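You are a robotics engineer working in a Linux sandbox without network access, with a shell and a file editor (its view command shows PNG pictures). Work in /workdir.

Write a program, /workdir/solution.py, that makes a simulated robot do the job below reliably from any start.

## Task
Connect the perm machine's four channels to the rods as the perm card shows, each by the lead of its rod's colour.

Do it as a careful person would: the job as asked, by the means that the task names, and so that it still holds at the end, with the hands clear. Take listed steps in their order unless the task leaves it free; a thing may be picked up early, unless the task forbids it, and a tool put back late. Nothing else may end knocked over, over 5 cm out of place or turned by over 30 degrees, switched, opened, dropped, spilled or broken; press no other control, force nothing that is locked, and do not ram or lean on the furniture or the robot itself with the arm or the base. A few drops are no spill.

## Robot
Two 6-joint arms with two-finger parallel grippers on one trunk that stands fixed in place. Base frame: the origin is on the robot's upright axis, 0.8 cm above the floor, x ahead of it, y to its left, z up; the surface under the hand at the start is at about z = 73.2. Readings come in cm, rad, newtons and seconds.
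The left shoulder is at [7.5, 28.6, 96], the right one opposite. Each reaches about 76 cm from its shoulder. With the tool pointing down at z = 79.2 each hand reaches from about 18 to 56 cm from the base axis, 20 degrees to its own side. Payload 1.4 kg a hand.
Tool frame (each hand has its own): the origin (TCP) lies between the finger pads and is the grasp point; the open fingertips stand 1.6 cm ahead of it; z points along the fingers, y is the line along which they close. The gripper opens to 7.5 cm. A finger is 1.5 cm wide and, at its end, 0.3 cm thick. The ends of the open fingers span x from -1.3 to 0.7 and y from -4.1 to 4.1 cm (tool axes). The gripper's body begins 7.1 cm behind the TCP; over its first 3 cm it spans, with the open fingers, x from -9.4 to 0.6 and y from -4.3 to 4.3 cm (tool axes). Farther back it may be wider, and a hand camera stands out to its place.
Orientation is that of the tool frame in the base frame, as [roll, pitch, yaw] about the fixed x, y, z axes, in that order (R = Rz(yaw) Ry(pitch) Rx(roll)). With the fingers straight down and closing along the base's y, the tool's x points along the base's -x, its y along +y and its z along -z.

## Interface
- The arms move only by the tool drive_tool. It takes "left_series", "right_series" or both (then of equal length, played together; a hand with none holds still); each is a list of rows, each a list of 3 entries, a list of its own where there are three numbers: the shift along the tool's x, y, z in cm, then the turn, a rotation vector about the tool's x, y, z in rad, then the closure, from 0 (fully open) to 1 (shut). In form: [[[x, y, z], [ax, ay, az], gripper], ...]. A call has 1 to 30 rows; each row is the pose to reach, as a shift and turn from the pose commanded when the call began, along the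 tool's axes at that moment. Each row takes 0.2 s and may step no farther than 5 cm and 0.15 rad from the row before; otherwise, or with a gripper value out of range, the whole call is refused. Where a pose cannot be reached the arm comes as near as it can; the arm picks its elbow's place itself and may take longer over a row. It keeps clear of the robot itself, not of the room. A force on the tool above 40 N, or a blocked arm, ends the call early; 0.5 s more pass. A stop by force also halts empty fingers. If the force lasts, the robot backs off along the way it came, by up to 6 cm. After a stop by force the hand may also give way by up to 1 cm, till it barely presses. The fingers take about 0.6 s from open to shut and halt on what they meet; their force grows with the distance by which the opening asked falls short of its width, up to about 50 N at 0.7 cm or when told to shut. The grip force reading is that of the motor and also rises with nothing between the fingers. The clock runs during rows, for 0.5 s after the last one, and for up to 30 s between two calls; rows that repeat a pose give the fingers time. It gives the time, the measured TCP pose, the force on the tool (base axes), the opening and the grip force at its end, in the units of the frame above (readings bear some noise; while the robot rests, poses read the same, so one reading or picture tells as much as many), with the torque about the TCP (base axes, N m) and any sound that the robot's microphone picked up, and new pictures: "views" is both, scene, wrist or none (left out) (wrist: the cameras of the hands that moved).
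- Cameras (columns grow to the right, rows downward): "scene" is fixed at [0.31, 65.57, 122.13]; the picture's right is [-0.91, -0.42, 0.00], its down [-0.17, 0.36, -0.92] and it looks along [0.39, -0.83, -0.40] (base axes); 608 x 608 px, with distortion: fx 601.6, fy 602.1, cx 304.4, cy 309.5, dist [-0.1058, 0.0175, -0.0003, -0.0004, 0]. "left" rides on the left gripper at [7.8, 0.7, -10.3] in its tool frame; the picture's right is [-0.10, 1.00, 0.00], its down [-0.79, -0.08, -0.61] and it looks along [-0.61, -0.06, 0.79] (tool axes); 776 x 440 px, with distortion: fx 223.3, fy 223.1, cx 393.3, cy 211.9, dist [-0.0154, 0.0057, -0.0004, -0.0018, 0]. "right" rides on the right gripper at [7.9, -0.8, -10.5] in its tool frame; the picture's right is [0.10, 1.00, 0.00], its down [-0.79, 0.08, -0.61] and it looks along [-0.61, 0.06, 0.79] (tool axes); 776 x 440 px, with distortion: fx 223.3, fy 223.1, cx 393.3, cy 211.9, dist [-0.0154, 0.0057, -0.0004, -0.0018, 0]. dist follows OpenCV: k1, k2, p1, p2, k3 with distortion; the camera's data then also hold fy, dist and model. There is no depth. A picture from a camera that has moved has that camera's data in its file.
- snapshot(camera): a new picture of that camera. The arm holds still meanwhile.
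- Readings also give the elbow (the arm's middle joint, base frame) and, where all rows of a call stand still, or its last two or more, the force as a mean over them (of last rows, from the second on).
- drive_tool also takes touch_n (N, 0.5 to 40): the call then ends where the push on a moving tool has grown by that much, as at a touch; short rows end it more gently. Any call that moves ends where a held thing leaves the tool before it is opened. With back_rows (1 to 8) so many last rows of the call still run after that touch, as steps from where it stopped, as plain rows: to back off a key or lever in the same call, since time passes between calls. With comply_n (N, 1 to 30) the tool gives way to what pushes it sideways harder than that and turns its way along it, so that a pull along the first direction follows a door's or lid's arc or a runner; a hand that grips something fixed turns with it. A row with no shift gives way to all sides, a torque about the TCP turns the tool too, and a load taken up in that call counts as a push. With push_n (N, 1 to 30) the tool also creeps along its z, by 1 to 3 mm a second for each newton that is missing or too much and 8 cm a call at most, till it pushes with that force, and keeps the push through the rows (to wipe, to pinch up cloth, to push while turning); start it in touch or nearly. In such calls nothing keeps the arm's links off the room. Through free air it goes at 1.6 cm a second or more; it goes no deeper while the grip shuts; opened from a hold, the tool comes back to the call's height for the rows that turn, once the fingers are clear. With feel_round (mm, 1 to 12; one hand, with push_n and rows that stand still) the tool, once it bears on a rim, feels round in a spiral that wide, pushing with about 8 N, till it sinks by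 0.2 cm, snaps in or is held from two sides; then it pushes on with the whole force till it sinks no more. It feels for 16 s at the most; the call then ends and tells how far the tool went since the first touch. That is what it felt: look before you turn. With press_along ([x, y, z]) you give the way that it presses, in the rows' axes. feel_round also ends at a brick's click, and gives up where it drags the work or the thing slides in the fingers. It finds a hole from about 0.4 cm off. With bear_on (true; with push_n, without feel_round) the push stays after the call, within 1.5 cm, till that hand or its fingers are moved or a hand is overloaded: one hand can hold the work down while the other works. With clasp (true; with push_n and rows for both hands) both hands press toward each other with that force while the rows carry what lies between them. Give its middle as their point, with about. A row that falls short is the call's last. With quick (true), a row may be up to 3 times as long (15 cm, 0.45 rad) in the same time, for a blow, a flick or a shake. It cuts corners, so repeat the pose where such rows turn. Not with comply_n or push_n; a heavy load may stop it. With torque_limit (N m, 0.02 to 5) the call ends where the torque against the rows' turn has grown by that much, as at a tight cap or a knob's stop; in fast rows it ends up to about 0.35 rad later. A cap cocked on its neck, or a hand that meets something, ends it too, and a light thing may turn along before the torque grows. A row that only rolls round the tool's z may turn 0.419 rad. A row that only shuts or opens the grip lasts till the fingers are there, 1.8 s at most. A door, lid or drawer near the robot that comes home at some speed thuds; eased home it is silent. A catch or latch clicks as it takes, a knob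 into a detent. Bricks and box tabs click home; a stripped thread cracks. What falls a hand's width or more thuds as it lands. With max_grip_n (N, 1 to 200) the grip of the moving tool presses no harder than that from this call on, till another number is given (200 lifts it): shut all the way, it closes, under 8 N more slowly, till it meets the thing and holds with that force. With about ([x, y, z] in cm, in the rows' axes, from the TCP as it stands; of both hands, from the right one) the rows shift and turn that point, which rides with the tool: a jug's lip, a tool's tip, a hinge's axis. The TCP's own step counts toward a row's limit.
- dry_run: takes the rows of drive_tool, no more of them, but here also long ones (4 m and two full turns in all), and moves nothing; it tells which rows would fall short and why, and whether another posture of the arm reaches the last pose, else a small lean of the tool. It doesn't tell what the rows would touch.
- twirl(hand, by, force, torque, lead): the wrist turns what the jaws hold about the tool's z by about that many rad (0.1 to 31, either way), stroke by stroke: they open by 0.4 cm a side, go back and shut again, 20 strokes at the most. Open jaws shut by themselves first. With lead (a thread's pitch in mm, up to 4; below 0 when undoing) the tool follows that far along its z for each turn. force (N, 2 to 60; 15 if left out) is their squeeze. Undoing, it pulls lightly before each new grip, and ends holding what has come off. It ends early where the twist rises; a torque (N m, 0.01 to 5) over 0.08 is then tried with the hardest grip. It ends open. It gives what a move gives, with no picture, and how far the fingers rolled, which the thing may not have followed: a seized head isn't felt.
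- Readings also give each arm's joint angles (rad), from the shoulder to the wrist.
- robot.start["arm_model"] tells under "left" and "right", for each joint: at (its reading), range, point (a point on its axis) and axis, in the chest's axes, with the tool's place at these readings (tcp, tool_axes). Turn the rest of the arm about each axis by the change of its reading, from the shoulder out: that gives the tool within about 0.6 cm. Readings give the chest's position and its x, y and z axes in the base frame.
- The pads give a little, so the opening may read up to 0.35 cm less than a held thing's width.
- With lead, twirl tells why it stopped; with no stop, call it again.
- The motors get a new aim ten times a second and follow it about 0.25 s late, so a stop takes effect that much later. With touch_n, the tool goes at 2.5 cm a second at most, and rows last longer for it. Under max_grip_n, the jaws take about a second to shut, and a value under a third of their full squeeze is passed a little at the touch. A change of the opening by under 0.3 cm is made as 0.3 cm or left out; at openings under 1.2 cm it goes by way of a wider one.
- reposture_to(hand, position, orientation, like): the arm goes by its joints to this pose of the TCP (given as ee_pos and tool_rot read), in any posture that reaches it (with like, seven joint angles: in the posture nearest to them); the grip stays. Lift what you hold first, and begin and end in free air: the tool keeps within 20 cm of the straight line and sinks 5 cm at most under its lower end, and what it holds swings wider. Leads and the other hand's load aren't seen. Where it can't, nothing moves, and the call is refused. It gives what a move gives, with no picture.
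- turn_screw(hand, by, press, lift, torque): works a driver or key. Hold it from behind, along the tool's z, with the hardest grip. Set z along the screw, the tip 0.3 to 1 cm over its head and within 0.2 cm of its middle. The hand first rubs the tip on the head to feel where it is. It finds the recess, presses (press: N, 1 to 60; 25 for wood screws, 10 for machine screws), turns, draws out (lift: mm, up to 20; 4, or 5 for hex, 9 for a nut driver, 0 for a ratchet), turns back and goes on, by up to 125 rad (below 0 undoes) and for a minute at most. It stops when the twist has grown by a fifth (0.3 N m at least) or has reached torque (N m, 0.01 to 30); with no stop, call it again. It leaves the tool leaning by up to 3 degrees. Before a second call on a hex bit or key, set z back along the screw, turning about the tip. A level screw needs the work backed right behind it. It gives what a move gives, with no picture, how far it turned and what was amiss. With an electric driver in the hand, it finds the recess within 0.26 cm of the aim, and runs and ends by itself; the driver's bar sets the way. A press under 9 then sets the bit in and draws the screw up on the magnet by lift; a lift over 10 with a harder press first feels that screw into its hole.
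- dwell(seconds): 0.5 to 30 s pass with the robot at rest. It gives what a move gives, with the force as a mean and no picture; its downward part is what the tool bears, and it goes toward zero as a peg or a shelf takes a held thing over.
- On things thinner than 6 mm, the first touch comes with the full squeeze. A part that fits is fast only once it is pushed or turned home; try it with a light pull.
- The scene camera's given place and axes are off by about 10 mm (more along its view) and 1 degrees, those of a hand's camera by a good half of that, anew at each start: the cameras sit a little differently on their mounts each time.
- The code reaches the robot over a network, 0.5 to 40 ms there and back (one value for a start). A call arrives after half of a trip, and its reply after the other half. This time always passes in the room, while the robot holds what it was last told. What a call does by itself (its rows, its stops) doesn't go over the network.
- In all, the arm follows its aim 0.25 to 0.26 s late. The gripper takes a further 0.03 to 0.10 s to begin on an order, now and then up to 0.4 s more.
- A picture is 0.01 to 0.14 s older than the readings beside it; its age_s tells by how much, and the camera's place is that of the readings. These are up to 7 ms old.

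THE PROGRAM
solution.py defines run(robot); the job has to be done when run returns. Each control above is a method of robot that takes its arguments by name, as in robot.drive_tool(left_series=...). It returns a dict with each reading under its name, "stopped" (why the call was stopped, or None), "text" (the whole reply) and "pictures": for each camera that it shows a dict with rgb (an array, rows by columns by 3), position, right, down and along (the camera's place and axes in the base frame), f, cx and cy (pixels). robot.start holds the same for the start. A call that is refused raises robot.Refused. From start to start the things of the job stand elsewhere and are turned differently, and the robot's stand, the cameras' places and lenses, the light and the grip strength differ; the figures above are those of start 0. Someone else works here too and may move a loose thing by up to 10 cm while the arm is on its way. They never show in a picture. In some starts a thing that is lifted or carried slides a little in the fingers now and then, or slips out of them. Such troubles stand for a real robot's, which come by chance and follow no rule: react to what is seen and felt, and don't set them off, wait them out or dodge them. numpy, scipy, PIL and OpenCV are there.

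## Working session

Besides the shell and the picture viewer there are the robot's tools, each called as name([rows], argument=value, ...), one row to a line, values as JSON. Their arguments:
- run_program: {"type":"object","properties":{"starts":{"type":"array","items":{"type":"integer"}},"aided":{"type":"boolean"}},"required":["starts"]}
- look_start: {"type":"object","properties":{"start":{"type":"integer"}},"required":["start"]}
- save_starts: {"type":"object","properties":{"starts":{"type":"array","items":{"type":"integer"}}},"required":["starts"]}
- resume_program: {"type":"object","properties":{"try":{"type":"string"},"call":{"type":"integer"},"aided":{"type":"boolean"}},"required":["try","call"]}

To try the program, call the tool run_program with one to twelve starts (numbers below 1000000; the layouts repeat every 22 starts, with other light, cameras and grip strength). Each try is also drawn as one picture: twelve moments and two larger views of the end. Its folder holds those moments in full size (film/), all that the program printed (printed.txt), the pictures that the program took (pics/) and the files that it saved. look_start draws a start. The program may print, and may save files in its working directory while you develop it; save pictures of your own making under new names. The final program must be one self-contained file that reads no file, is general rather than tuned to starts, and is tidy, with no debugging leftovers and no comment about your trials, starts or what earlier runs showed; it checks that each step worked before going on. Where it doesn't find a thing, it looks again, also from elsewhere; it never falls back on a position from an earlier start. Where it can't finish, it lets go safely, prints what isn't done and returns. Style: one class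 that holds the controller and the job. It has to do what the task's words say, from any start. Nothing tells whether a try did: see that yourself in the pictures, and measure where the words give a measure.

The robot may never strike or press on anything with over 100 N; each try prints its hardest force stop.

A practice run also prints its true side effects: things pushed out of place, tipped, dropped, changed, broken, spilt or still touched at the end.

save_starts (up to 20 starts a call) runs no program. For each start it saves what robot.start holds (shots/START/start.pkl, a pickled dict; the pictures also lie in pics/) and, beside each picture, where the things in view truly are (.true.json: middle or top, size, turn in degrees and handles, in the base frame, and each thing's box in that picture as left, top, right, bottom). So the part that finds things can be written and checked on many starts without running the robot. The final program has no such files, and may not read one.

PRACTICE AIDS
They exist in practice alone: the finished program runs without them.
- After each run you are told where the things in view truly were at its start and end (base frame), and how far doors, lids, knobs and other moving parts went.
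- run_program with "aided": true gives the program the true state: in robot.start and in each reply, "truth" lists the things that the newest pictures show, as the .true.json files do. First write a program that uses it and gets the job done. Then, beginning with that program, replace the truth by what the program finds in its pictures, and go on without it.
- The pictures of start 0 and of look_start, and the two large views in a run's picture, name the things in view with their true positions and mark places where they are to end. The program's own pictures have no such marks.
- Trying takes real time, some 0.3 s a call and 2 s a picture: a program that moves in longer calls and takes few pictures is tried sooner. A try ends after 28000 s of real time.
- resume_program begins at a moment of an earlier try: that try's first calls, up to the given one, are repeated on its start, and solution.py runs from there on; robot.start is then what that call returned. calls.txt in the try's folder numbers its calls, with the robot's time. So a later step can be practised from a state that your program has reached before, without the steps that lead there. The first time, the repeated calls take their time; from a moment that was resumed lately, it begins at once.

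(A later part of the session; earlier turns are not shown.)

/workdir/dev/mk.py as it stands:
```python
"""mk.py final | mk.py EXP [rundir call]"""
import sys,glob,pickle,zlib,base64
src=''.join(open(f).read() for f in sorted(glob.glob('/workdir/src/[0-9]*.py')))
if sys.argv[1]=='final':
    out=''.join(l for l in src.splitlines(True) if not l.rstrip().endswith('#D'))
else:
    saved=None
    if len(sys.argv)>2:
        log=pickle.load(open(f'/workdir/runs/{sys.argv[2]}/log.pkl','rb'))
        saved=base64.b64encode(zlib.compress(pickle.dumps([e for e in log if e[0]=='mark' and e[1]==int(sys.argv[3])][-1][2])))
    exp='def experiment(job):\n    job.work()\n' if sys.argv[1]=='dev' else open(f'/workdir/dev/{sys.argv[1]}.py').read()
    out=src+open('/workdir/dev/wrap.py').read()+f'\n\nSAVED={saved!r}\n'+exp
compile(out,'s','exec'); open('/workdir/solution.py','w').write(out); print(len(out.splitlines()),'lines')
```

run_program(starts=[440,441,442,443,444,445,446,447,448,449,450])

```text
start 440: the program ran to its end; ended at 703 s after 392 calls; force stops 1, the hardest at 40 N; side effects: none; picture: runs/043_start440/film.png
truly, at the start (base frame, cm): red lead middle [31.9, -18.0, 73.6]; red plug middle [28.3, 5.0, 74.0], turned -171.0 degrees; red plug middle [35.2, -41.0, 74.0], turned -171.0 degrees; blue lead middle [33.8, -3.5, 73.6]; blue plug middle [30.8, 19.6, 74.0], turned -173.0 degrees; blue plug middle [36.6, -26.6, 74.0], turned -173.0 degrees; yellow lead middle [45.5, -21.0, 73.6]; yellow plug middle [38.6, 1.2, 74.0], turned -163.0 degrees; yellow plug middle [52.3, -43.3, 74.0], turned -163.0 degrees; green lead middle [40.8, -8.8, 73.6]; green plug middle [37.8, 14.3, 74.0], turned -173.0 degrees; green plug middle [43.4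, -32.0, 74.0], turned -173.0 degrees; perm machine middle [52.7, 3.3, 79.2], turned -81.0 degrees; perm rod holder middle [54.0, -22.1, 76.7], turned -85.0 degrees
truly, at the end (base frame, cm): red lead middle [35.9, -12.0, 75.3]; red plug middle [47.3, -5.3, 77.5], turned 101.0 degrees; red plug middle [48.6, -20.0, 77.5], turned -86.0 degrees; blue lead middle [38.3, -9.1, 75.8]; blue plug middle [44.5, 8.9, 77.5], turned 101.0 degrees; blue plug middle [48.9, -24.8, 77.5], turned -86.0 degrees; yellow lead middle [38.0, -15.9, 75.1]; yellow plug middle [46.4, -0.6, 77.5], turned 101.0 degrees; yellow plug middle [49.3, -29.6, 77.5], turned -86.0 degrees; green lead middle [35.9, -8.2, 75.2]; green plug middle [45.4, 4.2, 77.5], turned 101.0 degrees; green plug middle [48.3, -15.2, 77.5], turned -85.0 degrees
The green lead: the plug slipped out of the fingers.
Done: the four channels are connected to the rods as the card shows.

start 441: the program ran to its end; ended at 762 s after 424 calls; force stops 0; side effects: none; picture: runs/043_start441/film.png
truly, at the start (base frame, cm): red lead middle [28.6, -1.0, 74.8]; red plug middle [24.9, 22.0, 75.2], turned -171.0 degrees; red plug middle [32.2, -24.1, 75.2], turned -171.0 degrees; blue lead middle [34.0, -4.5, 74.8]; blue plug middle [30.3, 18.5, 75.2], turned -171.0 degrees; blue plug middle [37.4, -27.5, 75.2], turned -171.0 degrees; yellow lead middle [44.7, -15.7, 74.9]; yellow plug middle [36.9, 6.0, 75.3], turned -155.0 degrees; yellow plug middle [53.1, -37.1, 75.2], turned -160.0 degrees; green lead middle [39.3, 1.2, 74.9]; green plug middle [33.6, 23.6, 75.2], turned -160.0 degrees; green plug middle [45.0, -21.3, 75.4], turned -161.0 degrees; perm machine middle [52.9, 7.7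, 80.4], turned -83.0 degrees; perm rod holder middle [56.0, -17.1, 77.9], turned -83.0 degrees
truly, at the end (base frame, cm): red lead middle [35.7, -9.3, 76.5]; red plug middle [46.6, -0.3, 78.7], turned 97.0 degrees; red plug middle [48.6, -15.7, 78.7], turned -83.0 degrees; blue lead middle [39.2, -4.2, 77.1]; blue plug middle [45.0, 14.0, 78.7], turned 98.0 degrees; blue plug middle [49.2, -20.4, 78.7], turned -84.0 degrees; yellow lead middle [38.4, -11.7, 76.4]; yellow plug middle [46.2, 4.5, 78.7], turned 97.0 degrees; yellow plug middle [49.7, -25.2, 78.8], turned -83.0 degrees; green lead middle [36.0, -0.9, 76.1]; green plug middle [45.6, 9.2, 78.7], turned 97.0 degrees; green plug middle [48.0, -10.9, 78.7], turned -83.0 degrees
Done: the four channels are connected to the rods as the card shows.

start 442: the program ran to its end; ended at 680 s after 382 calls; force stops 0; side effects: none; picture: runs/043_start442/film.png
truly, at the start (base frame, cm): red lead middle [37.6, -15.9, 74.8]; red plug middle [40.0, 7.2, 75.2], turned 174.0 degrees; red plug middle [35.0, -39.1, 75.2], turned 174.0 degrees; blue lead middle [46.6, 1.0, 74.8]; blue plug middle [53.3, 23.3, 75.2], turned 164.0 degrees; blue plug middle [39.8, -21.2, 75.2], turned 164.0 degrees; yellow lead middle [44.5, -1.3, 74.9]; yellow plug middle [45.7, 20.9, 75.2], turned 154.0 degrees; yellow plug middle [45.5, -23.7, 75.2], turned 164.0 degrees; green lead middle [47.9, -9.1, 74.8]; green plug middle [47.1, 14.0, 75.2], turned -172.0 degrees; green plug middle [46.8, -32.4, 75.2], turned 179.0 degrees
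truly, at the end (base frame, cm): red lead middle [43.0, -12.2, 76.6]; red plug middle [55.7, -5.7, 78.7], turned 86.0 degrees; red plug middle [54.4, -20.5, 78.7], turned -95.0 degrees; blue lead middle [47.1, -7.7, 77.3]; blue plug middle [56.7, 8.7, 78.7], turned 87.0 degrees; blue plug middle [54.0, -25.2, 78.7], turned -95.0 degrees; yellow lead middle [44.8, -14.4, 76.7]; yellow plug middle [56.0, -0.9, 78.7], turned 86.0 degrees; yellow plug middle [53.5, -30.0, 78.7], turned -96.0 degrees; green lead middle [44.1, -6.1, 76.2]; green plug middle [56.4, 3.9, 78.7], turned 86.0 degrees; green plug middle [54.9, -15.7, 78.7], turned -95.0 degrees
Done: the four channels are connected to the rods as the card shows.

start 443: the program ran to its end; ended at 790 s after 434 calls; force stops 0; side effects: none; picture: runs/043_start443/film.png
truly, at the start (base frame, cm): red lead middle [35.3, -5.0, 73.7]; red plug middle [33.9, 17.6, 73.9], turned -160.0 degrees; red plug middle [33.2, -28.1, 73.9], turned -178.0 degrees; blue lead middle [33.0, 10.1, 73.5]; blue plug middle [30.5, 33.0, 73.9], turned -174.0 degrees; blue plug middle [35.5, -12.7, 73.9], turned 176.0 degrees; yellow lead middle [37.5, 1.1, 73.5]; yellow plug middle [35.4, 24.3, 73.9], turned -175.0 degrees; yellow plug middle [39.3, -22.1, 73.9], turned -175.0 degrees; green lead middle [44.4, 2.0, 73.5]; green plug middle [42.2, 25.2, 73.9], turned -175.0 degrees; green plug middle [46.4, -21.2, 73.9], turned -175.0 degrees; perm machine middle [55.5, 8.3, 79.1], turned -90.0 degrees; perm rod holder middle [56.4, -15.2, 76.6], turned -91.0 degrees
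truly, at the end (base frame, cm): red lead middle [37.0, -6.3, 75.2]; red plug middle [48.4, 1.0, 77.4], turned 90.0 degrees; red plug middle [49.8, -13.1, 77.4], turned -89.0 degrees; blue lead middle [40.5, -1.3, 75.6]; blue plug middle [48.3, 15.4, 77.4], turned 91.0 degrees; blue plug middle [49.9, -17.9, 77.4], turned -90.0 degrees; yellow lead middle [39.8, -7.3, 75.1]; yellow plug middle [48.4, 5.8, 77.4], turned 90.0 degrees; yellow plug middle [50.0, -22.7, 77.4], turned -90.0 degrees; green lead middle [38.1, -1.8, 75.2]; green plug middle [48.4, 10.6, 77.4], turned 91.0 degrees; green plug middle [49.7, -8.3, 77.4], turned -89.0 degrees
Done: the four channels are connected to the rods as the card shows.

start 444: the program ran to its end; ended at 996 s after 536 calls; force stops 0; side effects: none; picture: runs/043_start444/film.png
truly, at the start (base frame, cm): red lead middle [34.8, -2.5, 74.5]; red plug middle [32.2, 20.5, 74.9], turned -170.0 degrees; red plug middle [36.2, -25.8, 74.8], turned -175.0 degrees; blue lead middle [33.8, 14.3, 74.4]; blue plug middle [36.2, 37.5, 74.8], turned 173.0 degrees; blue plug middle [31.0, -8.8, 74.8], turned 174.0 degrees; yellow lead middle [40.0, 6.3, 74.4]; yellow plug middle [37.8, 29.5, 74.8], turned -175.0 degrees; yellow plug middle [42.0, -16.9, 74.8], turned -175.0 degrees; green lead middle [45.8, 9.8, 74.4]; green plug middle [44.5, 33.0, 74.8], turned -177.0 degrees; green plug middle [46.9, -13.5, 74.8], turned -177.0 degrees; perm machine middle [54.8, 20.2, 80.0], turned -82.0 degrees; perm rod holder middle [55.7, -5.8, 77.5], turned -93.0 degrees
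truly, at the end (base frame, cm): red lead middle [37.6, 5.0, 76.1]; red plug middle [49.0, 12.4, 78.3], turned 97.0 degrees; red plug middle [50.0, -3.8, 78.3], turned -88.0 degrees; blue lead middle [41.1, 8.4, 76.7]; blue plug middle [47.3, 26.7, 78.3], turned 97.0 degrees; blue plug middle [50.2, -8.6, 78.3], turned -89.0 degrees; yellow lead middle [40.5, 2.5, 75.9]; yellow plug middle [48.5, 17.2, 78.3], turned 97.0 degrees; yellow plug middle [50.3, -13.4, 78.3], turned -89.0 degrees; green lead middle [38.3, 8.2, 76.1]; green plug middle [47.9, 21.9, 78.3], turned 97.0 degrees; green plug middle [49.9, 1.0, 78.3], turned -88.0 degrees; perm machine middle [55.3, 20.4, 80.0], turned -83.0 degrees
The green lead: something is in the hand's way.
The green lead: something is in the hand's way.
The green lead: something is in the hand's way.
Done: the four channels are connected to the rods as the card shows.

start 445: the program ran to its end; ended at 750 s after 411 calls; force stops 0; side effects: none; picture: runs/043_start445/film.png
truly, at the start (base frame, cm): red lead middle [36.1, -5.5, 73.5]; red plug middle [32.1, 17.5, 73.9], turned -170.0 degrees; red plug middle [39.8, -28.5, 73.9], turned -170.0 degrees; blue lead middle [38.1, 10.3, 73.5]; blue plug middle [39.5, 33.6, 73.9], turned 178.0 degrees; blue plug middle [35.9, -12.9, 74.0], turned 176.0 degrees; yellow lead middle [43.3, -5.0, 73.5]; yellow plug middle [41.1, 18.2, 73.9], turned -175.0 degrees; yellow plug middle [45.3, -28.2, 73.9], turned -175.0 degrees; green lead middle [44.7, 10.0, 73.5]; green plug middle [43.6, 33.2, 73.9], turned -177.0 degrees; green plug middle [45.7, -13.3, 73.9], turned -177.0 degrees; perm machine middle [55.5, 15.8, 79.1], turned -85.0 degrees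; perm rod holder middle [54.3, -9.8, 76.6], turned -87.0 degrees
truly, at the end (base frame, cm): red lead middle [37.3, -0.3, 75.2]; red plug middle [49.0, 8.1, 77.4], turned 94.0 degrees; red plug middle [49.8, -7.2, 77.4], turned -89.0 degrees; blue lead middle [40.7, 4.9, 75.8]; blue plug middle [47.9, 22.5, 77.4], turned 95.0 degrees; blue plug middle [49.9, -11.9, 77.4], turned -90.0 degrees; yellow lead middle [39.5, -2.7, 75.1]; yellow plug middle [48.6, 12.9, 77.4], turned 94.0 degrees; yellow plug middle [49.9, -16.7, 77.4], turned -89.0 degrees; green lead middle [37.7, 8.2, 75.0]; green plug middle [48.2, 17.7, 77.5], turned 95.0 degrees; green plug middle [49.7, -2.4, 77.4], turned -89.0 degrees
Done: the four channels are connected to the rods as the card shows.

start 446: the program ran to its end; ended at 766 s after 420 calls; force stops 0; side effects: none; picture: runs/043_start446/film.png
truly, at the start (base frame, cm): red lead middle [40.9, -14.1, 73.9]; red plug middle [31.9, 6.4, 74.2], turned -138.0 degrees; red plug middle [43.8, -37.1, 74.2], turned -174.0 degrees; blue lead middle [36.1, 7.7, 73.8]; blue plug middle [32.4, 30.7, 74.2], turned -171.0 degrees; blue plug middle [39.7, -15.4, 74.2], turned -171.0 degrees; yellow lead middle [41.3, -2.4, 73.8]; yellow plug middle [36.5, 20.2, 74.2], turned -172.0 degrees; yellow plug middle [44.5, -24.7, 74.2], turned 170.0 degrees; green lead middle [46.9, 1.9, 73.8]; green plug middle [46.4, 25.2, 74.2], turned -179.0 degrees; green plug middle [47.1, -21.4, 74.2], turned -179.0 degrees; perm machine middle [54.3, 10.7, 79.4], turned -82.0 degrees; perm rod holder middle [56.7, -14.5, 76.9], turned -83.0 degrees
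truly, at the end (base frame, cm): red lead middle [40.3, -7.5, 75.5]; red plug middle [48.4, 2.5, 77.7], turned 98.0 degrees; red plug middle [51.7, -12.8, 77.7], turned -83.0 degrees; blue lead middle [41.2, -1.5, 75.8]; blue plug middle [46.2, 16.7, 77.7], turned 100.0 degrees; blue plug middle [52.2, -17.5, 77.7], turned -85.0 degrees; yellow lead middle [41.1, -8.3, 75.8]; yellow plug middle [47.7, 7.3, 77.7], turned 98.0 degrees; yellow plug middle [52.8, -22.4, 77.7], turned -83.0 degrees; green lead middle [38.4, 2.9, 75.6]; green plug middle [46.9, 12.0, 77.7], turned 98.0 degrees; green plug middle [51.1, -8.1, 77.7], turned -83.0 degrees
Done: the four channels are connected to the rods as the card shows.

start 447: the program ran to its end; ended at 779 s after 425 calls; force stops 0; side effects: none; picture: runs/043_start447/film.png
truly, at the start (base frame, cm): red lead middle [31.2, -16.1, 73.5]; red plug middle [30.8, 7.2, 73.9], turned -179.0 degrees; red plug middle [31.4, -39.4, 73.9], turned -179.0 degrees; blue lead middle [37.7, -2.2, 73.5]; blue plug middle [39.4, 21.1, 73.9], turned 176.0 degrees; blue plug middle [35.7, -25.4, 73.9], turned 176.0 degrees; yellow lead middle [44.5, -2.3, 73.5]; yellow plug middle [50.0, 20.4, 73.9], turned 169.0 degrees; yellow plug middle [40.3, -25.1, 73.9], turned 179.0 degrees; green lead middle [44.8, 1.7, 73.6]; green plug middle [42.8, 24.8, 73.9], turned 180.0 degrees; green plug middle [45.3, -21.2, 73.9], turned 167.0 degrees; perm machine middle [54.2, 2.1, 79.1], turned -91.0 degrees; perm rod holder middle [54.5, -22.5, 76.5], turned -87.0 degrees
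truly, at the end (base frame, cm): red lead middle [35.7, -12.3, 75.2]; red plug middle [46.9, -5.0, 77.4], turned 89.0 degrees; red plug middle [48.6, -19.7, 77.4], turned -91.0 degrees; blue lead middle [39.9, -7.6, 75.0]; blue plug middle [47.2, 9.4, 77.4], turned 90.0 degrees; blue plug middle [48.5, -24.5, 77.4], turned -91.0 degrees; yellow lead middle [38.3, -13.6, 74.9]; yellow plug middle [47.0, -0.2, 77.4], turned 89.0 degrees; yellow plug middle [48.4, -29.3, 77.4], turned -92.0 degrees; green lead middle [37.3, -8.1, 75.2]; green plug middle [47.1, 4.6, 77.4], turned 89.0 degrees; green plug middle [48.8, -14.9, 77.4], turned -91.0 degrees; perm rod holder middle [55.8, -22.3, 76.5], turned -91.0 degrees
Done: the four channels are connected to the rods as the card shows.

start 448: the program ran to its end; ended at 770 s after 428 calls; force stops 0; side effects: none; picture: runs/043_start448/film.png
truly, at the start (base frame, cm): red lead middle [35.3, 12.7, 73.7]; red plug middle [32.3, 35.8, 74.1], turned -173.0 degrees; red plug middle [38.1, -10.4, 74.1], turned -173.0 degrees; blue lead middle [45.2, 19.3, 73.9]; blue plug middle [45.7, 42.4, 74.1], turned 180.0 degrees; blue plug middle [44.6, -3.8, 74.1], turned 175.0 degrees; yellow lead middle [45.1, 8.6, 73.8]; yellow plug middle [44.0, 31.5, 74.1], turned -171.0 degrees; yellow plug middle [46.5, -14.4, 74.1], turned -179.0 degrees; green lead middle [45.3, 15.5, 73.8]; green plug middle [41.3, 38.4, 74.1], turned -174.0 degrees; green plug middle [49.5, -7.3, 74.1], turned -169.0 degrees
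truly, at the end (base frame, cm): red lead middle [42.4, 4.8, 75.5]; red plug middle [53.2, 14.6, 77.6], turned 101.0 degrees; red plug middle [55.4, -1.1, 77.6], turned -83.0 degrees; blue lead middle [45.3, 10.1, 76.1]; blue plug middle [50.4, 28.7, 77.6], turned 102.0 degrees; blue plug middle [55.9, -5.8, 77.6], turned -84.0 degrees; yellow lead middle [46.2, 4.4, 75.1]; yellow plug middle [52.3, 19.3, 77.6], turned 101.0 degrees; yellow plug middle [56.6, -10.6, 77.6], turned -83.0 degrees; green lead middle [43.1, 9.8, 75.1]; green plug middle [51.3, 24.0, 77.6], turned 101.0 degrees; green plug middle [54.8, 3.7, 77.6], turned -83.0 degrees; perm machine middle [58.9, 23.1, 79.3], turned -79.0 degrees
Done: the four channels are connected to the rods as the card shows.

start 449: the program ran to its end; ended at 606 s after 337 calls; force stops 0; side effects: none; picture: runs/043_start449/film.png
truly, at the start (base frame, cm): red lead middle [36.5, -10.9, 75.1]; red plug middle [37.0, 12.4, 75.5], turned 178.0 degrees; red plug middle [35.5, -34.2, 75.5], turned 177.0 degrees; blue lead middle [34.0, -1.9, 75.1]; blue plug middle [33.2, 21.4, 75.5], turned -176.0 degrees; blue plug middle [33.7, -25.2, 75.5], turned 179.0 degrees; yellow lead middle [39.2, 2.9, 75.1]; yellow plug middle [38.1, 26.1, 75.5], turned -177.0 degrees; yellow plug middle [40.1, -20.4, 75.5], turned -177.0 degrees; green lead middle [44.2, -1.2, 75.1]; green plug middle [42.4, 22.0, 75.5], turned -176.0 degrees; green plug middle [45.9, -24.5, 75.5], turned -176.0 degrees; perm machine middle [57.5, 4.3, 80.6], turned -87.0 degrees; perm rod holder middle [56.3, -19.9, 78.1], turned -98.0 degrees
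truly, at the end (base frame, cm): red lead middle [38.7, -10.8, 76.7]; red plug middle [50.7, -3.2, 79.0], turned 93.0 degrees; red plug middle [50.9, -17.9, 79.0], turned -92.0 degrees; blue lead middle [41.6, -5.9, 77.7]; blue plug middle [50.0, 11.1, 79.0], turned 94.0 degrees; blue plug middle [50.6, -22.7, 79.0], turned -93.0 degrees; yellow lead middle [40.7, -11.5, 77.1]; yellow plug middle [50.5, 1.5, 79.0], turned 93.0 degrees; yellow plug middle [50.4, -27.5, 79.0], turned 95.0 degrees; green lead middle [40.1, -6.5, 76.8]; green plug middle [50.2, 6.3, 79.0], turned 93.0 degrees; green plug middle [51.1, -13.2, 79.0], turned -92.0 degrees
Done: the four channels are connected to the rods as the card shows.

start 450: the program ran to its end; ended at 794 s after 445 calls; force stops 0; side effects: none; picture: runs/043_start450/film.png
truly, at the start (base frame, cm): red lead middle [37.5, -19.3, 74.9]; red plug middle [35.3, 3.9, 75.3], turned -174.0 degrees; red plug middle [39.6, -42.4, 75.3], turned -175.0 degrees; blue lead middle [42.9, -3.2, 75.1]; blue plug middle [43.6, 19.8, 75.3], turned 168.0 degrees; blue plug middle [47.6, -25.7, 75.4], turned -163.0 degrees; yellow lead middle [41.5, -10.4, 74.9]; yellow plug middle [44.0, 12.4, 75.3], turned -175.0 degrees; yellow plug middle [37.7, -33.2, 75.3], turned 173.0 degrees; green lead middle [46.6, -1.2, 74.9]; green plug middle [47.3, 22.1, 75.3], turned 178.0 degrees; green plug middle [45.7, -24.5, 75.3], turned 177.0 degrees; perm rod holder middle [58.1, -23.5, 77.9], turned -94.0 degrees; perm machine middle [58.1, -0.3, 80.4], turned -88.0 degrees
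truly, at the end (base frame, cm): red lead middle [39.2, -14.7, 76.3]; red plug middle [51.1, -7.7, 78.8], turned 92.0 degrees; red plug middle [51.1, -20.6, 78.8], turned -94.0 degrees; blue lead middle [41.7, -9.1, 76.3]; blue plug middle [50.6, 6.6, 78.8], turned 92.0 degrees; blue plug middle [50.8, -25.3, 78.8], turned -95.0 degrees; yellow lead middle [41.5, -16.5, 76.7]; yellow plug middle [50.9, -2.9, 78.8], turned 92.0 degrees; yellow plug middle [50.3, -30.1, 78.8], turned 175.0 degrees; green lead middle [44.9, -11.4, 76.7]; green plug middle [50.8, 1.8, 78.8], turned 73.0 degrees; green plug middle [51.5, -15.8, 78.8], turned -123.0 degrees; perm rod holder middle [58.2, -23.5, 77.9], turned -94.0 degrees
Done: the four channels are connected to the rods as the card shows.
```

run_program(starts=[451,452,453,454,455,456,457,458,459,460,461])

```text
start 451: the program ran to its end; ended at 729 s after 391 calls; force stops 0; side effects: none; picture: runs/044_start451/film.png
truly, at the start (base frame, cm): red lead middle [33.4, 7.8, 74.2]; red plug middle [33.6, 31.0, 74.6], turned 179.0 degrees; red plug middle [33.0, -15.5, 74.6], turned 179.0 degrees; blue lead middle [40.7, 3.7, 74.2]; blue plug middle [43.2, 26.8, 74.6], turned 174.0 degrees; blue plug middle [38.0, -19.5, 74.6], turned 174.0 degrees; yellow lead middle [49.2, -8.9, 74.2]; yellow plug middle [44.4, 13.9, 74.6], turned -169.0 degrees; yellow plug middle [53.7, -31.7, 74.6], turned -169.0 degrees; green lead middle [47.7, 11.4, 74.2]; green plug middle [44.5, 34.5, 74.6], turned -172.0 degrees; green plug middle [50.7, -11.7, 74.6], turned -172.0 degrees; perm rod holder middle [59.6, -12.2, 77.2], turned -89.0 degrees; perm machine middle [58.4, 10.7, 79.7], turned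 -90.0 degrees
truly, at the end (base frame, cm): red lead middle [39.7, -2.9, 75.9]; red plug middle [51.3, 4.1, 78.1], turned 87.0 degrees; red plug middle [52.4, -9.8, 78.1], turned -89.0 degrees; blue lead middle [43.6, 2.0, 76.5]; blue plug middle [52.0, 18.4, 78.1], turned 88.0 degrees; blue plug middle [52.5, -14.6, 78.1], turned -90.0 degrees; yellow lead middle [42.0, -5.5, 75.8]; yellow plug middle [51.5, 8.8, 78.1], turned 87.0 degrees; yellow plug middle [52.6, -19.4, 78.1], turned -89.0 degrees; green lead middle [40.7, 5.9, 75.7]; green plug middle [51.7, 13.7, 78.1], turned 87.0 degrees; green plug middle [52.3, -5.0, 78.1], turned -89.0 degrees
Done: the four channels are connected to the rods as the card shows.

start 452: the program ran to its end; ended at 769 s after 430 calls; force stops 0; side effects: none; picture: runs/044_start452/film.png
truly, at the start (base frame, cm): red lead middle [29.0, -10.6, 74.1]; red plug middle [30.8, 12.6, 74.5], turned 175.0 degrees; red plug middle [27.0, -33.8, 74.5], turned 175.0 degrees; blue lead middle [32.4, -2.2, 74.1]; blue plug middle [34.5, 21.0, 74.5], turned 175.0 degrees; blue plug middle [30.2, -25.4, 74.5], turned 175.0 degrees; yellow lead middle [37.4, -9.8, 74.1]; yellow plug middle [37.6, 13.5, 74.5], turned 179.0 degrees; yellow plug middle [37.0, -33.1, 74.5], turned 179.0 degrees; green lead middle [40.5, -12.0, 74.1]; green plug middle [40.6, 11.3, 74.5], turned 180.0 degrees; green plug middle [40.2, -35.3, 74.5], turned 180.0 degrees; perm rod holder middle [52.3, -26.9, 77.2], turned -93.0 degrees; perm machine middle [53.1, -1.5, 79.7], turned -95.0 degrees
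truly, at the end (base frame, cm): red lead middle [34.0, -16.1, 75.8]; red plug middle [46.3, -8.9, 78.0], turned 88.0 degrees; red plug middle [45.7, -24.4, 78.0], turned -92.0 degrees; blue lead middle [38.0, -11.5, 77.1]; blue plug middle [46.7, 5.5, 78.0], turned 89.0 degrees; blue plug middle [45.6, -29.2, 78.0], turned -93.0 degrees; yellow lead middle [36.4, -18.2, 76.2]; yellow plug middle [46.5, -4.1, 78.0], turned 88.0 degrees; yellow plug middle [45.4, -34.0, 78.1], turned -92.0 degrees; green lead middle [34.9, -10.1, 75.6]; green plug middle [46.6, 0.7, 78.0], turned 88.0 degrees; green plug middle [45.9, -19.6, 78.0], turned -92.0 degrees; perm rod holder middle [52.9, -27.1, 77.2], turned -92.0 degrees
Done: the four channels are connected to the rods as the card shows.

start 453: the program ran to its end; ended at 913 s after 495 calls; force stops 0; side effects: none; picture: runs/044_start453/film.png
truly, at the start (base frame, cm): red lead middle [37.3, -12.5, 73.9]; red plug middle [40.5, 10.5, 74.3], turned 172.0 degrees; red plug middle [33.8, -35.6, 74.3], turned 172.0 degrees; blue lead middle [43.4, -12.0, 73.9]; blue plug middle [46.8, 11.0, 74.3], turned 171.0 degrees; blue plug middle [39.8, -35.0, 74.3], turned 171.0 degrees; yellow lead middle [52.9, -29.3, 74.0]; yellow plug middle [49.1, -6.4, 74.4], turned -170.0 degrees; yellow plug middle [56.6, -52.3, 74.3], turned -170.0 degrees; green lead middle [49.2, -17.3, 73.9]; green plug middle [52.4, 5.8, 74.3], turned 172.0 degrees; green plug middle [45.9, -40.3, 74.3], turned 172.0 degrees; perm rod holder middle [59.2, -30.9, 77.1], turned -101.0 degrees; perm machine middle [62.0, -6.4, 79.5], turned -94.0 degrees
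truly, at the end (base frame, cm): red lead middle [44.3, -25.8, 76.8]; red plug middle [54.4, -13.1, 77.8], turned 86.0 degrees; red plug middle [49.8, -32.8, 77.8], turned -79.0 degrees; blue lead middle [48.3, -18.1, 78.1]; blue plug middle [55.4, 1.2, 77.8], turned 88.0 degrees; blue plug middle [50.7, -37.5, 77.9], turned -81.0 degrees; yellow lead middle [45.8, -25.1, 75.7]; yellow plug middle [54.7, -8.3, 77.8], turned 86.0 degrees; yellow plug middle [51.6, -42.2, 77.8], turned -80.0 degrees; green lead middle [48.4, -18.6, 79.1]; green plug middle [55.0, -3.5, 77.9], turned 86.0 degrees; green plug middle [48.9, -28.1, 77.8], turned -79.0 degrees; perm rod holder middle [57.4, -33.8, 77.0], turned -79.0 degrees
The yellow lead: the plug slipped out of the fingers.
Done: the four channels are connected to the rods as the card shows.

start 454: the program ran to its end; ended at 595 s after 336 calls; force stops 0; side effects: none; picture: runs/044_start454/film.png
truly, at the start (base frame, cm): red lead middle [33.5, -13.7, 75.2]; red plug middle [31.4, 9.5, 75.6], turned -175.0 degrees; red plug middle [35.4, -37.0, 75.6], turned -175.0 degrees; blue lead middle [39.1, -1.5, 75.2]; blue plug middle [38.6, 21.8, 75.6], turned -179.0 degrees; blue plug middle [39.6, -24.8, 75.6], turned -179.0 degrees; yellow lead middle [46.6, -14.6, 75.3]; yellow plug middle [40.4, 7.9, 75.7], turned -170.0 degrees; yellow plug middle [52.4, -37.1, 75.6], turned -164.0 degrees; green lead middle [42.8, -0.9, 75.2]; green plug middle [44.1, 22.0, 75.6], turned -176.0 degrees; green plug middle [43.7, -23.7, 75.6], turned -162.0 degrees; perm machine middle [57.6, 4.5, 80.8], turned -84.0 degrees; perm rod holder middle [60.7, -18.3, 78.3], turned -85.0 degrees
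truly, at the end (base frame, cm): red lead middle [40.4, -9.0, 77.0]; red plug middle [51.2, -3.3, 79.1], turned 95.0 degrees; red plug middle [53.5, -16.6, 79.1], turned -85.0 degrees; blue lead middle [43.0, -6.0, 77.0]; blue plug middle [49.7, 11.0, 79.1], turned 97.0 degrees; blue plug middle [53.9, -21.3, 79.1], turned -85.0 degrees; yellow lead middle [42.6, -13.9, 76.7]; yellow plug middle [50.7, 1.4, 79.1], turned 96.0 degrees; yellow plug middle [54.4, -26.1, 79.1], turned -85.0 degrees; green lead middle [41.5, -5.2, 76.8]; green plug middle [50.2, 6.2, 79.2], turned 96.0 degrees; green plug middle [53.0, -11.8, 79.1], turned -84.0 degrees
Done: the four channels are connected to the rods as the card shows.

start 455: the program ran to its end; ended at 650 s after 363 calls; force stops 0; side effects: none; picture: runs/044_start455/film.png
truly, at the start (base frame, cm): red lead middle [32.4, -12.0, 74.3]; red plug middle [33.4, 11.3, 74.7], turned 177.0 degrees; red plug middle [31.2, -35.2, 74.7], turned 177.0 degrees; blue lead middle [35.5, -6.1, 74.4]; blue plug middle [41.2, 16.1, 74.7], turned 162.0 degrees; blue plug middle [35.9, -28.8, 74.7], turned -166.0 degrees; yellow lead middle [39.3, -13.2, 74.3]; yellow plug middle [41.9, 9.3, 74.7], turned -173.0 degrees; yellow plug middle [37.8, -36.1, 74.7], turned -174.0 degrees; green lead middle [38.3, 1.9, 74.4]; green plug middle [34.5, 24.8, 74.7], turned -172.0 degrees; green plug middle [42.6, -20.8, 74.7], turned -176.0 degrees; perm rod holder middle [53.8, -26.2, 77.4], turned -89.0 degrees; perm machine middle [54.7, -2.7, 79.9], turned -89.0 degrees
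truly, at the end (base frame, cm): red lead middle [36.4, -15.5, 76.2]; red plug middle [48.1, -8.7, 78.2], turned 84.0 degrees; red plug middle [48.8, -23.3, 78.2], turned -92.0 degrees; blue lead middle [40.8, -10.8, 76.3]; blue plug middle [49.5, 5.6, 78.2], turned 85.0 degrees; blue plug middle [48.6, -28.1, 78.2], turned -93.0 degrees; yellow lead middle [39.1, -17.2, 76.0]; yellow plug middle [48.6, -3.9, 78.2], turned 84.0 degrees; yellow plug middle [48.5, -32.9, 78.2], turned -92.0 degrees; green lead middle [39.3, -12.6, 76.2]; green plug middle [49.0, 0.8, 78.2], turned 84.0 degrees; green plug middle [48.9, -18.5, 78.2], turned -92.0 degrees; perm rod holder middle [55.9, -25.9, 77.4], turned -92.0 degrees
Done: the four channels are connected to the rods as the card shows.

start 456: the program ran to its end; ended at 726 s after 383 calls; force stops 0; side effects: none; picture: runs/044_start456/film.png
truly, at the start (base frame, cm): red lead middle [31.2, -26.0, 74.3]; red plug middle [30.8, -2.7, 74.7], turned -179.0 degrees; red plug middle [31.4, -49.3, 74.7], turned -179.0 degrees; blue lead middle [30.2, -3.9, 74.3]; blue plug middle [32.8, 19.3, 74.7], turned 173.0 degrees; blue plug middle [27.4, -27.0, 74.7], turned 173.0 degrees; yellow lead middle [43.4, -23.5, 74.4]; yellow plug middle [39.8, -0.5, 74.7], turned -172.0 degrees; yellow plug middle [44.7, -46.7, 74.7], turned 180.0 degrees; green lead middle [42.8, -10.3, 74.3]; green plug middle [44.2, 12.8, 74.7], turned -178.0 degrees; green plug middle [39.3, -33.3, 74.7], turned 169.0 degrees; perm rod holder middle [52.0, -29.9, 77.4], turned -93.0 degrees; perm machine middle [54.8, -5.1, 79.9], turned -93.0 degrees
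truly, at the end (base frame, cm): red lead middle [35.4, -18.5, 76.0]; red plug middle [48.2, -12.7, 78.2], turned 90.0 degrees; red plug middle [46.9, -26.8, 78.2], turned -96.0 degrees; blue lead middle [38.4, -14.5, 76.8]; blue plug middle [48.1, 1.7, 78.2], turned 91.0 degrees; blue plug middle [46.4, -31.5, 78.2], turned -97.0 degrees; yellow lead middle [36.9, -21.6, 75.8]; yellow plug middle [48.2, -7.9, 78.2], turned 90.0 degrees; yellow plug middle [45.9, -36.3, 78.2], turned -96.0 degrees; green lead middle [36.1, -11.9, 75.9]; green plug middle [48.2, -3.1, 78.2], turned 90.0 degrees; green plug middle [47.5, -22.0, 78.2], turned -96.0 degrees; perm rod holder middle [53.9, -29.9, 77.4], turned -96.0 degrees
Done: the four channels are connected to the rods as the card shows.

start 457: the program ran to its end; ended at 743 s after 416 calls; force stops 0; side effects: none; picture: runs/044_start457/film.png
truly, at the start (base frame, cm): red lead middle [38.8, -17.6, 73.4]; red plug middle [36.0, 5.5, 73.8], turned -173.0 degrees; red plug middle [41.3, -40.8, 73.8], turned -173.0 degrees; blue lead middle [41.5, 4.5, 73.4]; blue plug middle [39.7, 27.8, 73.8], turned -176.0 degrees; blue plug middle [41.2, -18.7, 73.8], turned 174.0 degrees; yellow lead middle [44.4, -8.4, 73.4]; yellow plug middle [45.2, 14.9, 73.8], turned 178.0 degrees; yellow plug middle [43.3, -31.6, 73.8], turned 178.0 degrees; green lead middle [49.2, -7.1, 73.4]; green plug middle [48.9, 16.2, 73.8], turned -179.0 degrees; green plug middle [49.3, -30.4, 73.8], turned -179.0 degrees; perm machine middle [60.4, 3.8, 79.0], turned -91.0 degrees; perm rod holder middle [59.9, -21.8, 76.5], turned -90.0 degrees
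truly, at the end (base frame, cm): red lead middle [42.2, -12.1, 75.2]; red plug middle [53.1, -2.9, 77.3], turned 87.0 degrees; red plug middle [55.0, -20.1, 77.3], turned -88.0 degrees; blue lead middle [47.7, -6.7, 76.2]; blue plug middle [53.9, 11.5, 77.3], turned 87.0 degrees; blue plug middle [55.2, -24.8, 77.3], turned -89.0 degrees; yellow lead middle [45.5, -14.1, 74.9]; yellow plug middle [53.4, 1.9, 77.3], turned 87.0 degrees; yellow plug middle [55.2, -29.7, 77.3], turned -89.0 degrees; green lead middle [43.0, -4.6, 75.1]; green plug middle [53.6, 6.7, 77.3], turned 87.0 degrees; green plug middle [54.9, -15.3, 77.3], turned -88.0 degrees
Done: the four channels are connected to the rods as the card shows.

start 458: the program ran to its end; ended at 747 s after 394 calls; force stops 0; side effects: none; picture: runs/044_start458/film.png
truly, at the start (base frame, cm): red lead middle [30.7, -4.5, 73.7]; red plug middle [32.3, 18.7, 74.1], turned 176.0 degrees; red plug middle [28.9, -27.8, 74.1], turned 176.0 degrees; blue lead middle [35.2, 10.7, 73.7]; blue plug middle [36.6, 33.9, 74.1], turned 176.0 degrees; blue plug middle [33.6, -12.6, 74.1], turned 176.0 degrees; yellow lead middle [40.2, -3.9, 73.8]; yellow plug middle [38.8, 17.0, 74.1], turned 150.0 degrees; yellow plug middle [45.6, -25.0, 74.1], turned 173.0 degrees; green lead middle [42.1, 1.1, 73.7]; green plug middle [42.1, 24.4, 74.1], turned 179.0 degrees; green plug middle [41.7, -22.3, 74.1], turned 180.0 degrees; perm machine middle [54.4, 14.1, 79.3], turned -92.0 degrees; perm rod holder middle [52.8, -9.7, 76.8], turned -86.0 degrees
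truly, at the end (base frame, cm): red lead middle [35.3, 0.2, 75.5]; red plug middle [46.9, 7.1, 77.6], turned 88.0 degrees; red plug middle [47.8, -6.7, 77.6], turned -90.0 degrees; blue lead middle [39.1, 4.7, 75.4]; blue plug middle [47.4, 21.5, 77.6], turned 89.0 degrees; blue plug middle [47.8, -11.5, 77.6], turned -91.0 degrees; yellow lead middle [38.4, -0.4, 75.6]; yellow plug middle [47.1, 11.9, 77.6], turned 88.0 degrees; yellow plug middle [47.8, -16.3, 77.7], turned -91.0 degrees; green lead middle [37.4, 4.5, 75.3]; green plug middle [47.3, 16.7, 77.6], turned 88.0 degrees; green plug middle [47.8, -1.9, 77.6], turned -90.0 degrees
Done: the four channels are connected to the rods as the card shows.

start 459: the program ran to its end; ended at 757 s after 408 calls; force stops 0; side effects: none; picture: runs/044_start459/film.png
truly, at the start (base frame, cm): red lead middle [33.0, -4.4, 74.1]; red plug middle [32.4, 18.9, 74.5], turned -179.0 degrees; red plug middle [33.3, -27.7, 74.5], turned -179.0 degrees; blue lead middle [40.8, 8.8, 74.1]; blue plug middle [48.8, 29.6, 74.5], turned 167.0 degrees; blue plug middle [38.9, -12.3, 74.5], turned -155.0 degrees; yellow lead middle [42.3, -2.9, 74.1]; yellow plug middle [41.6, 20.3, 74.5], turned 179.0 degrees; yellow plug middle [43.9, -26.0, 74.5], turned -178.0 degrees; green lead middle [45.2, 10.4, 74.1]; green plug middle [42.6, 33.5, 74.5], turned 178.0 degrees; green plug middle [47.0, -12.6, 74.5], turned 176.0 degrees; perm machine middle [55.2, 12.2, 79.6], turned -80.0 degrees; perm rod holder middle [56.0, -12.9, 77.1], turned -87.0 degrees
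truly, at the end (base frame, cm): red lead middle [38.3, -4.6, 75.9]; red plug middle [49.9, 3.6, 78.0], turned 102.0 degrees; red plug middle [50.9, -10.6, 78.0], turned -87.0 degrees; blue lead middle [40.5, -0.5, 75.9]; blue plug middle [47.0, 17.6, 78.0], turned 103.0 degrees; blue plug middle [51.2, -15.4, 78.0], turned -88.0 degrees; yellow lead middle [40.5, -6.3, 75.8]; yellow plug middle [48.9, 8.3, 78.0], turned 102.0 degrees; yellow plug middle [51.4, -20.2, 78.0], turned -87.0 degrees; green lead middle [37.7, 2.8, 75.7]; green plug middle [47.9, 13.0, 78.0], turned 102.0 degrees; green plug middle [50.7, -5.8, 78.0], turned -87.0 degrees
Done: the four channels are connected to the rods as the card shows.

start 460: the program ran to its end; ended at 697 s after 395 calls; force stops 0; side effects: none; picture: runs/044_start460/film.png
truly, at the start (base frame, cm): red lead middle [31.1, -22.0, 73.6]; red plug middle [27.7, 1.0, 74.0], turned -172.0 degrees; red plug middle [34.2, -45.1, 74.0], turned -172.0 degrees; blue lead middle [38.2, -1.0, 73.7]; blue plug middle [40.5, 22.2, 74.0], turned 171.0 degrees; blue plug middle [34.0, -23.7, 74.0], turned 163.0 degrees; yellow lead middle [37.8, -15.4, 73.7]; yellow plug middle [36.0, 7.7, 74.0], turned 179.0 degrees; yellow plug middle [37.2, -38.4, 74.0], turned 168.0 degrees; green lead middle [44.5, -16.6, 73.6]; green plug middle [40.7, 6.4, 74.0], turned -172.0 degrees; green plug middle [48.1, -39.6, 74.0], turned -171.0 degrees; perm machine middle [51.9, 1.5, 79.2], turned -93.0 degrees; perm rod holder middle [53.8, -22.7, 76.7], turned -86.0 degrees
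truly, at the end (base frame, cm): red lead middle [40.1, -17.0, 76.1]; red plug middle [44.2, -5.2, 77.5], turned 87.0 degrees; red plug middle [47.1, -20.4, 77.5], turned -87.0 degrees; blue lead middle [38.4, -8.2, 75.8]; blue plug middle [45.1, 9.1, 77.5], turned 87.0 degrees; blue plug middle [47.3, -25.2, 77.5], turned -87.0 degrees; yellow lead middle [36.6, -15.8, 75.2]; yellow plug middle [44.5, -0.4, 77.5], turned 87.0 degrees; yellow plug middle [47.5, -29.9, 77.6], turned -88.0 degrees; green lead middle [34.4, -6.4, 75.2]; green plug middle [44.8, 4.4, 77.5], turned 87.0 degrees; green plug middle [46.8, -15.6, 77.5], turned -87.0 degrees
Done: the four channels are connected to the rods as the card shows.

start 461: the program ran to its end; ended at 1457 s after 784 calls; force stops 0; side effects: none; picture: runs/044_start461/film.png
truly, at the start (base frame, cm): red lead middle [39.1, 1.7, 74.4]; red plug middle [41.5, 24.8, 74.8], turned 174.0 degrees; red plug middle [36.0, -21.4, 74.8], turned 171.0 degrees; blue lead middle [39.2, -11.6, 74.4]; blue plug middle [39.0, 11.0, 74.8], turned -164.0 degrees; blue plug middle [36.7, -34.6, 74.8], turned 177.0 degrees; yellow lead middle [42.8, -8.8, 74.4]; yellow plug middle [43.7, 14.4, 74.8], turned 177.0 degrees; yellow plug middle [41.6, -32.1, 74.8], turned 177.0 degrees; green lead middle [55.1, -3.3, 74.3]; green plug middle [62.5, 18.8, 74.8], turned 161.0 degrees; green plug middle [47.4, -25.3, 74.8], turned 162.0 degrees; perm machine middle [58.7, 2.1, 80.1], turned -97.0 degrees
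truly, at the end (base frame, cm): red lead middle [40.1, -10.1, 75.9]; red plug middle [52.0, -3.9, 78.3], turned 79.0 degrees; red plug middle [52.0, -18.9, 78.3], turned -96.0 degrees; blue lead middle [45.0, -5.7, 77.2]; blue plug middle [54.6, 10.2, 78.3], turned 80.0 degrees; blue plug middle [51.6, -23.7, 78.3], turned -96.0 degrees; yellow lead middle [47.9, -11.6, 75.6]; yellow plug middle [52.8, 0.8, 78.3], turned 79.0 degrees; yellow plug middle [51.1, -28.4, 78.3], turned -89.0 degrees; green lead middle [42.4, -2.9, 75.9]; green plug middle [53.7, 5.5, 78.3], turned 94.0 degrees; green plug middle [52.5, -14.1, 78.3], turned -106.0 degrees
The yellow lead: the plug doesn't show between the fingers.
The red lead: something is in the hand's way.
The red lead: something is in the hand's way.
The blue lead: the plug didn't go home.
Done: the four channels are connected to the rods as the card shows.
```

```bash
cd /workdir; wc -l solution.py; cp solution.py /tmp/sol_check.py; cd dev; python mk.py final; cd ..; cmp solution.py /tmp/sol_check.py && echo same; ls runs/044_start453 runs/044_start453/film; ls runs/044_start453/pics | wc -l; cat runs/044_start453/printed.txt
```

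```text
1883 solution.py
1883 lines
same
runs/044_start453:
calls.txt
film
film.png
pics
printed.txt
solution.py

runs/044_start453/film:
00_0s.png
01_40s.png
02_71s.png
03_109s.png
04_161s.png
05_228s.png
06_287s.png
07_400s.png
08_558s.png
09_724s.png
10_805s.png
11_913s.png
316
The yellow lead: the plug slipped out of the fingers.
Done: the four channels are connected to the rods as the card shows.
```

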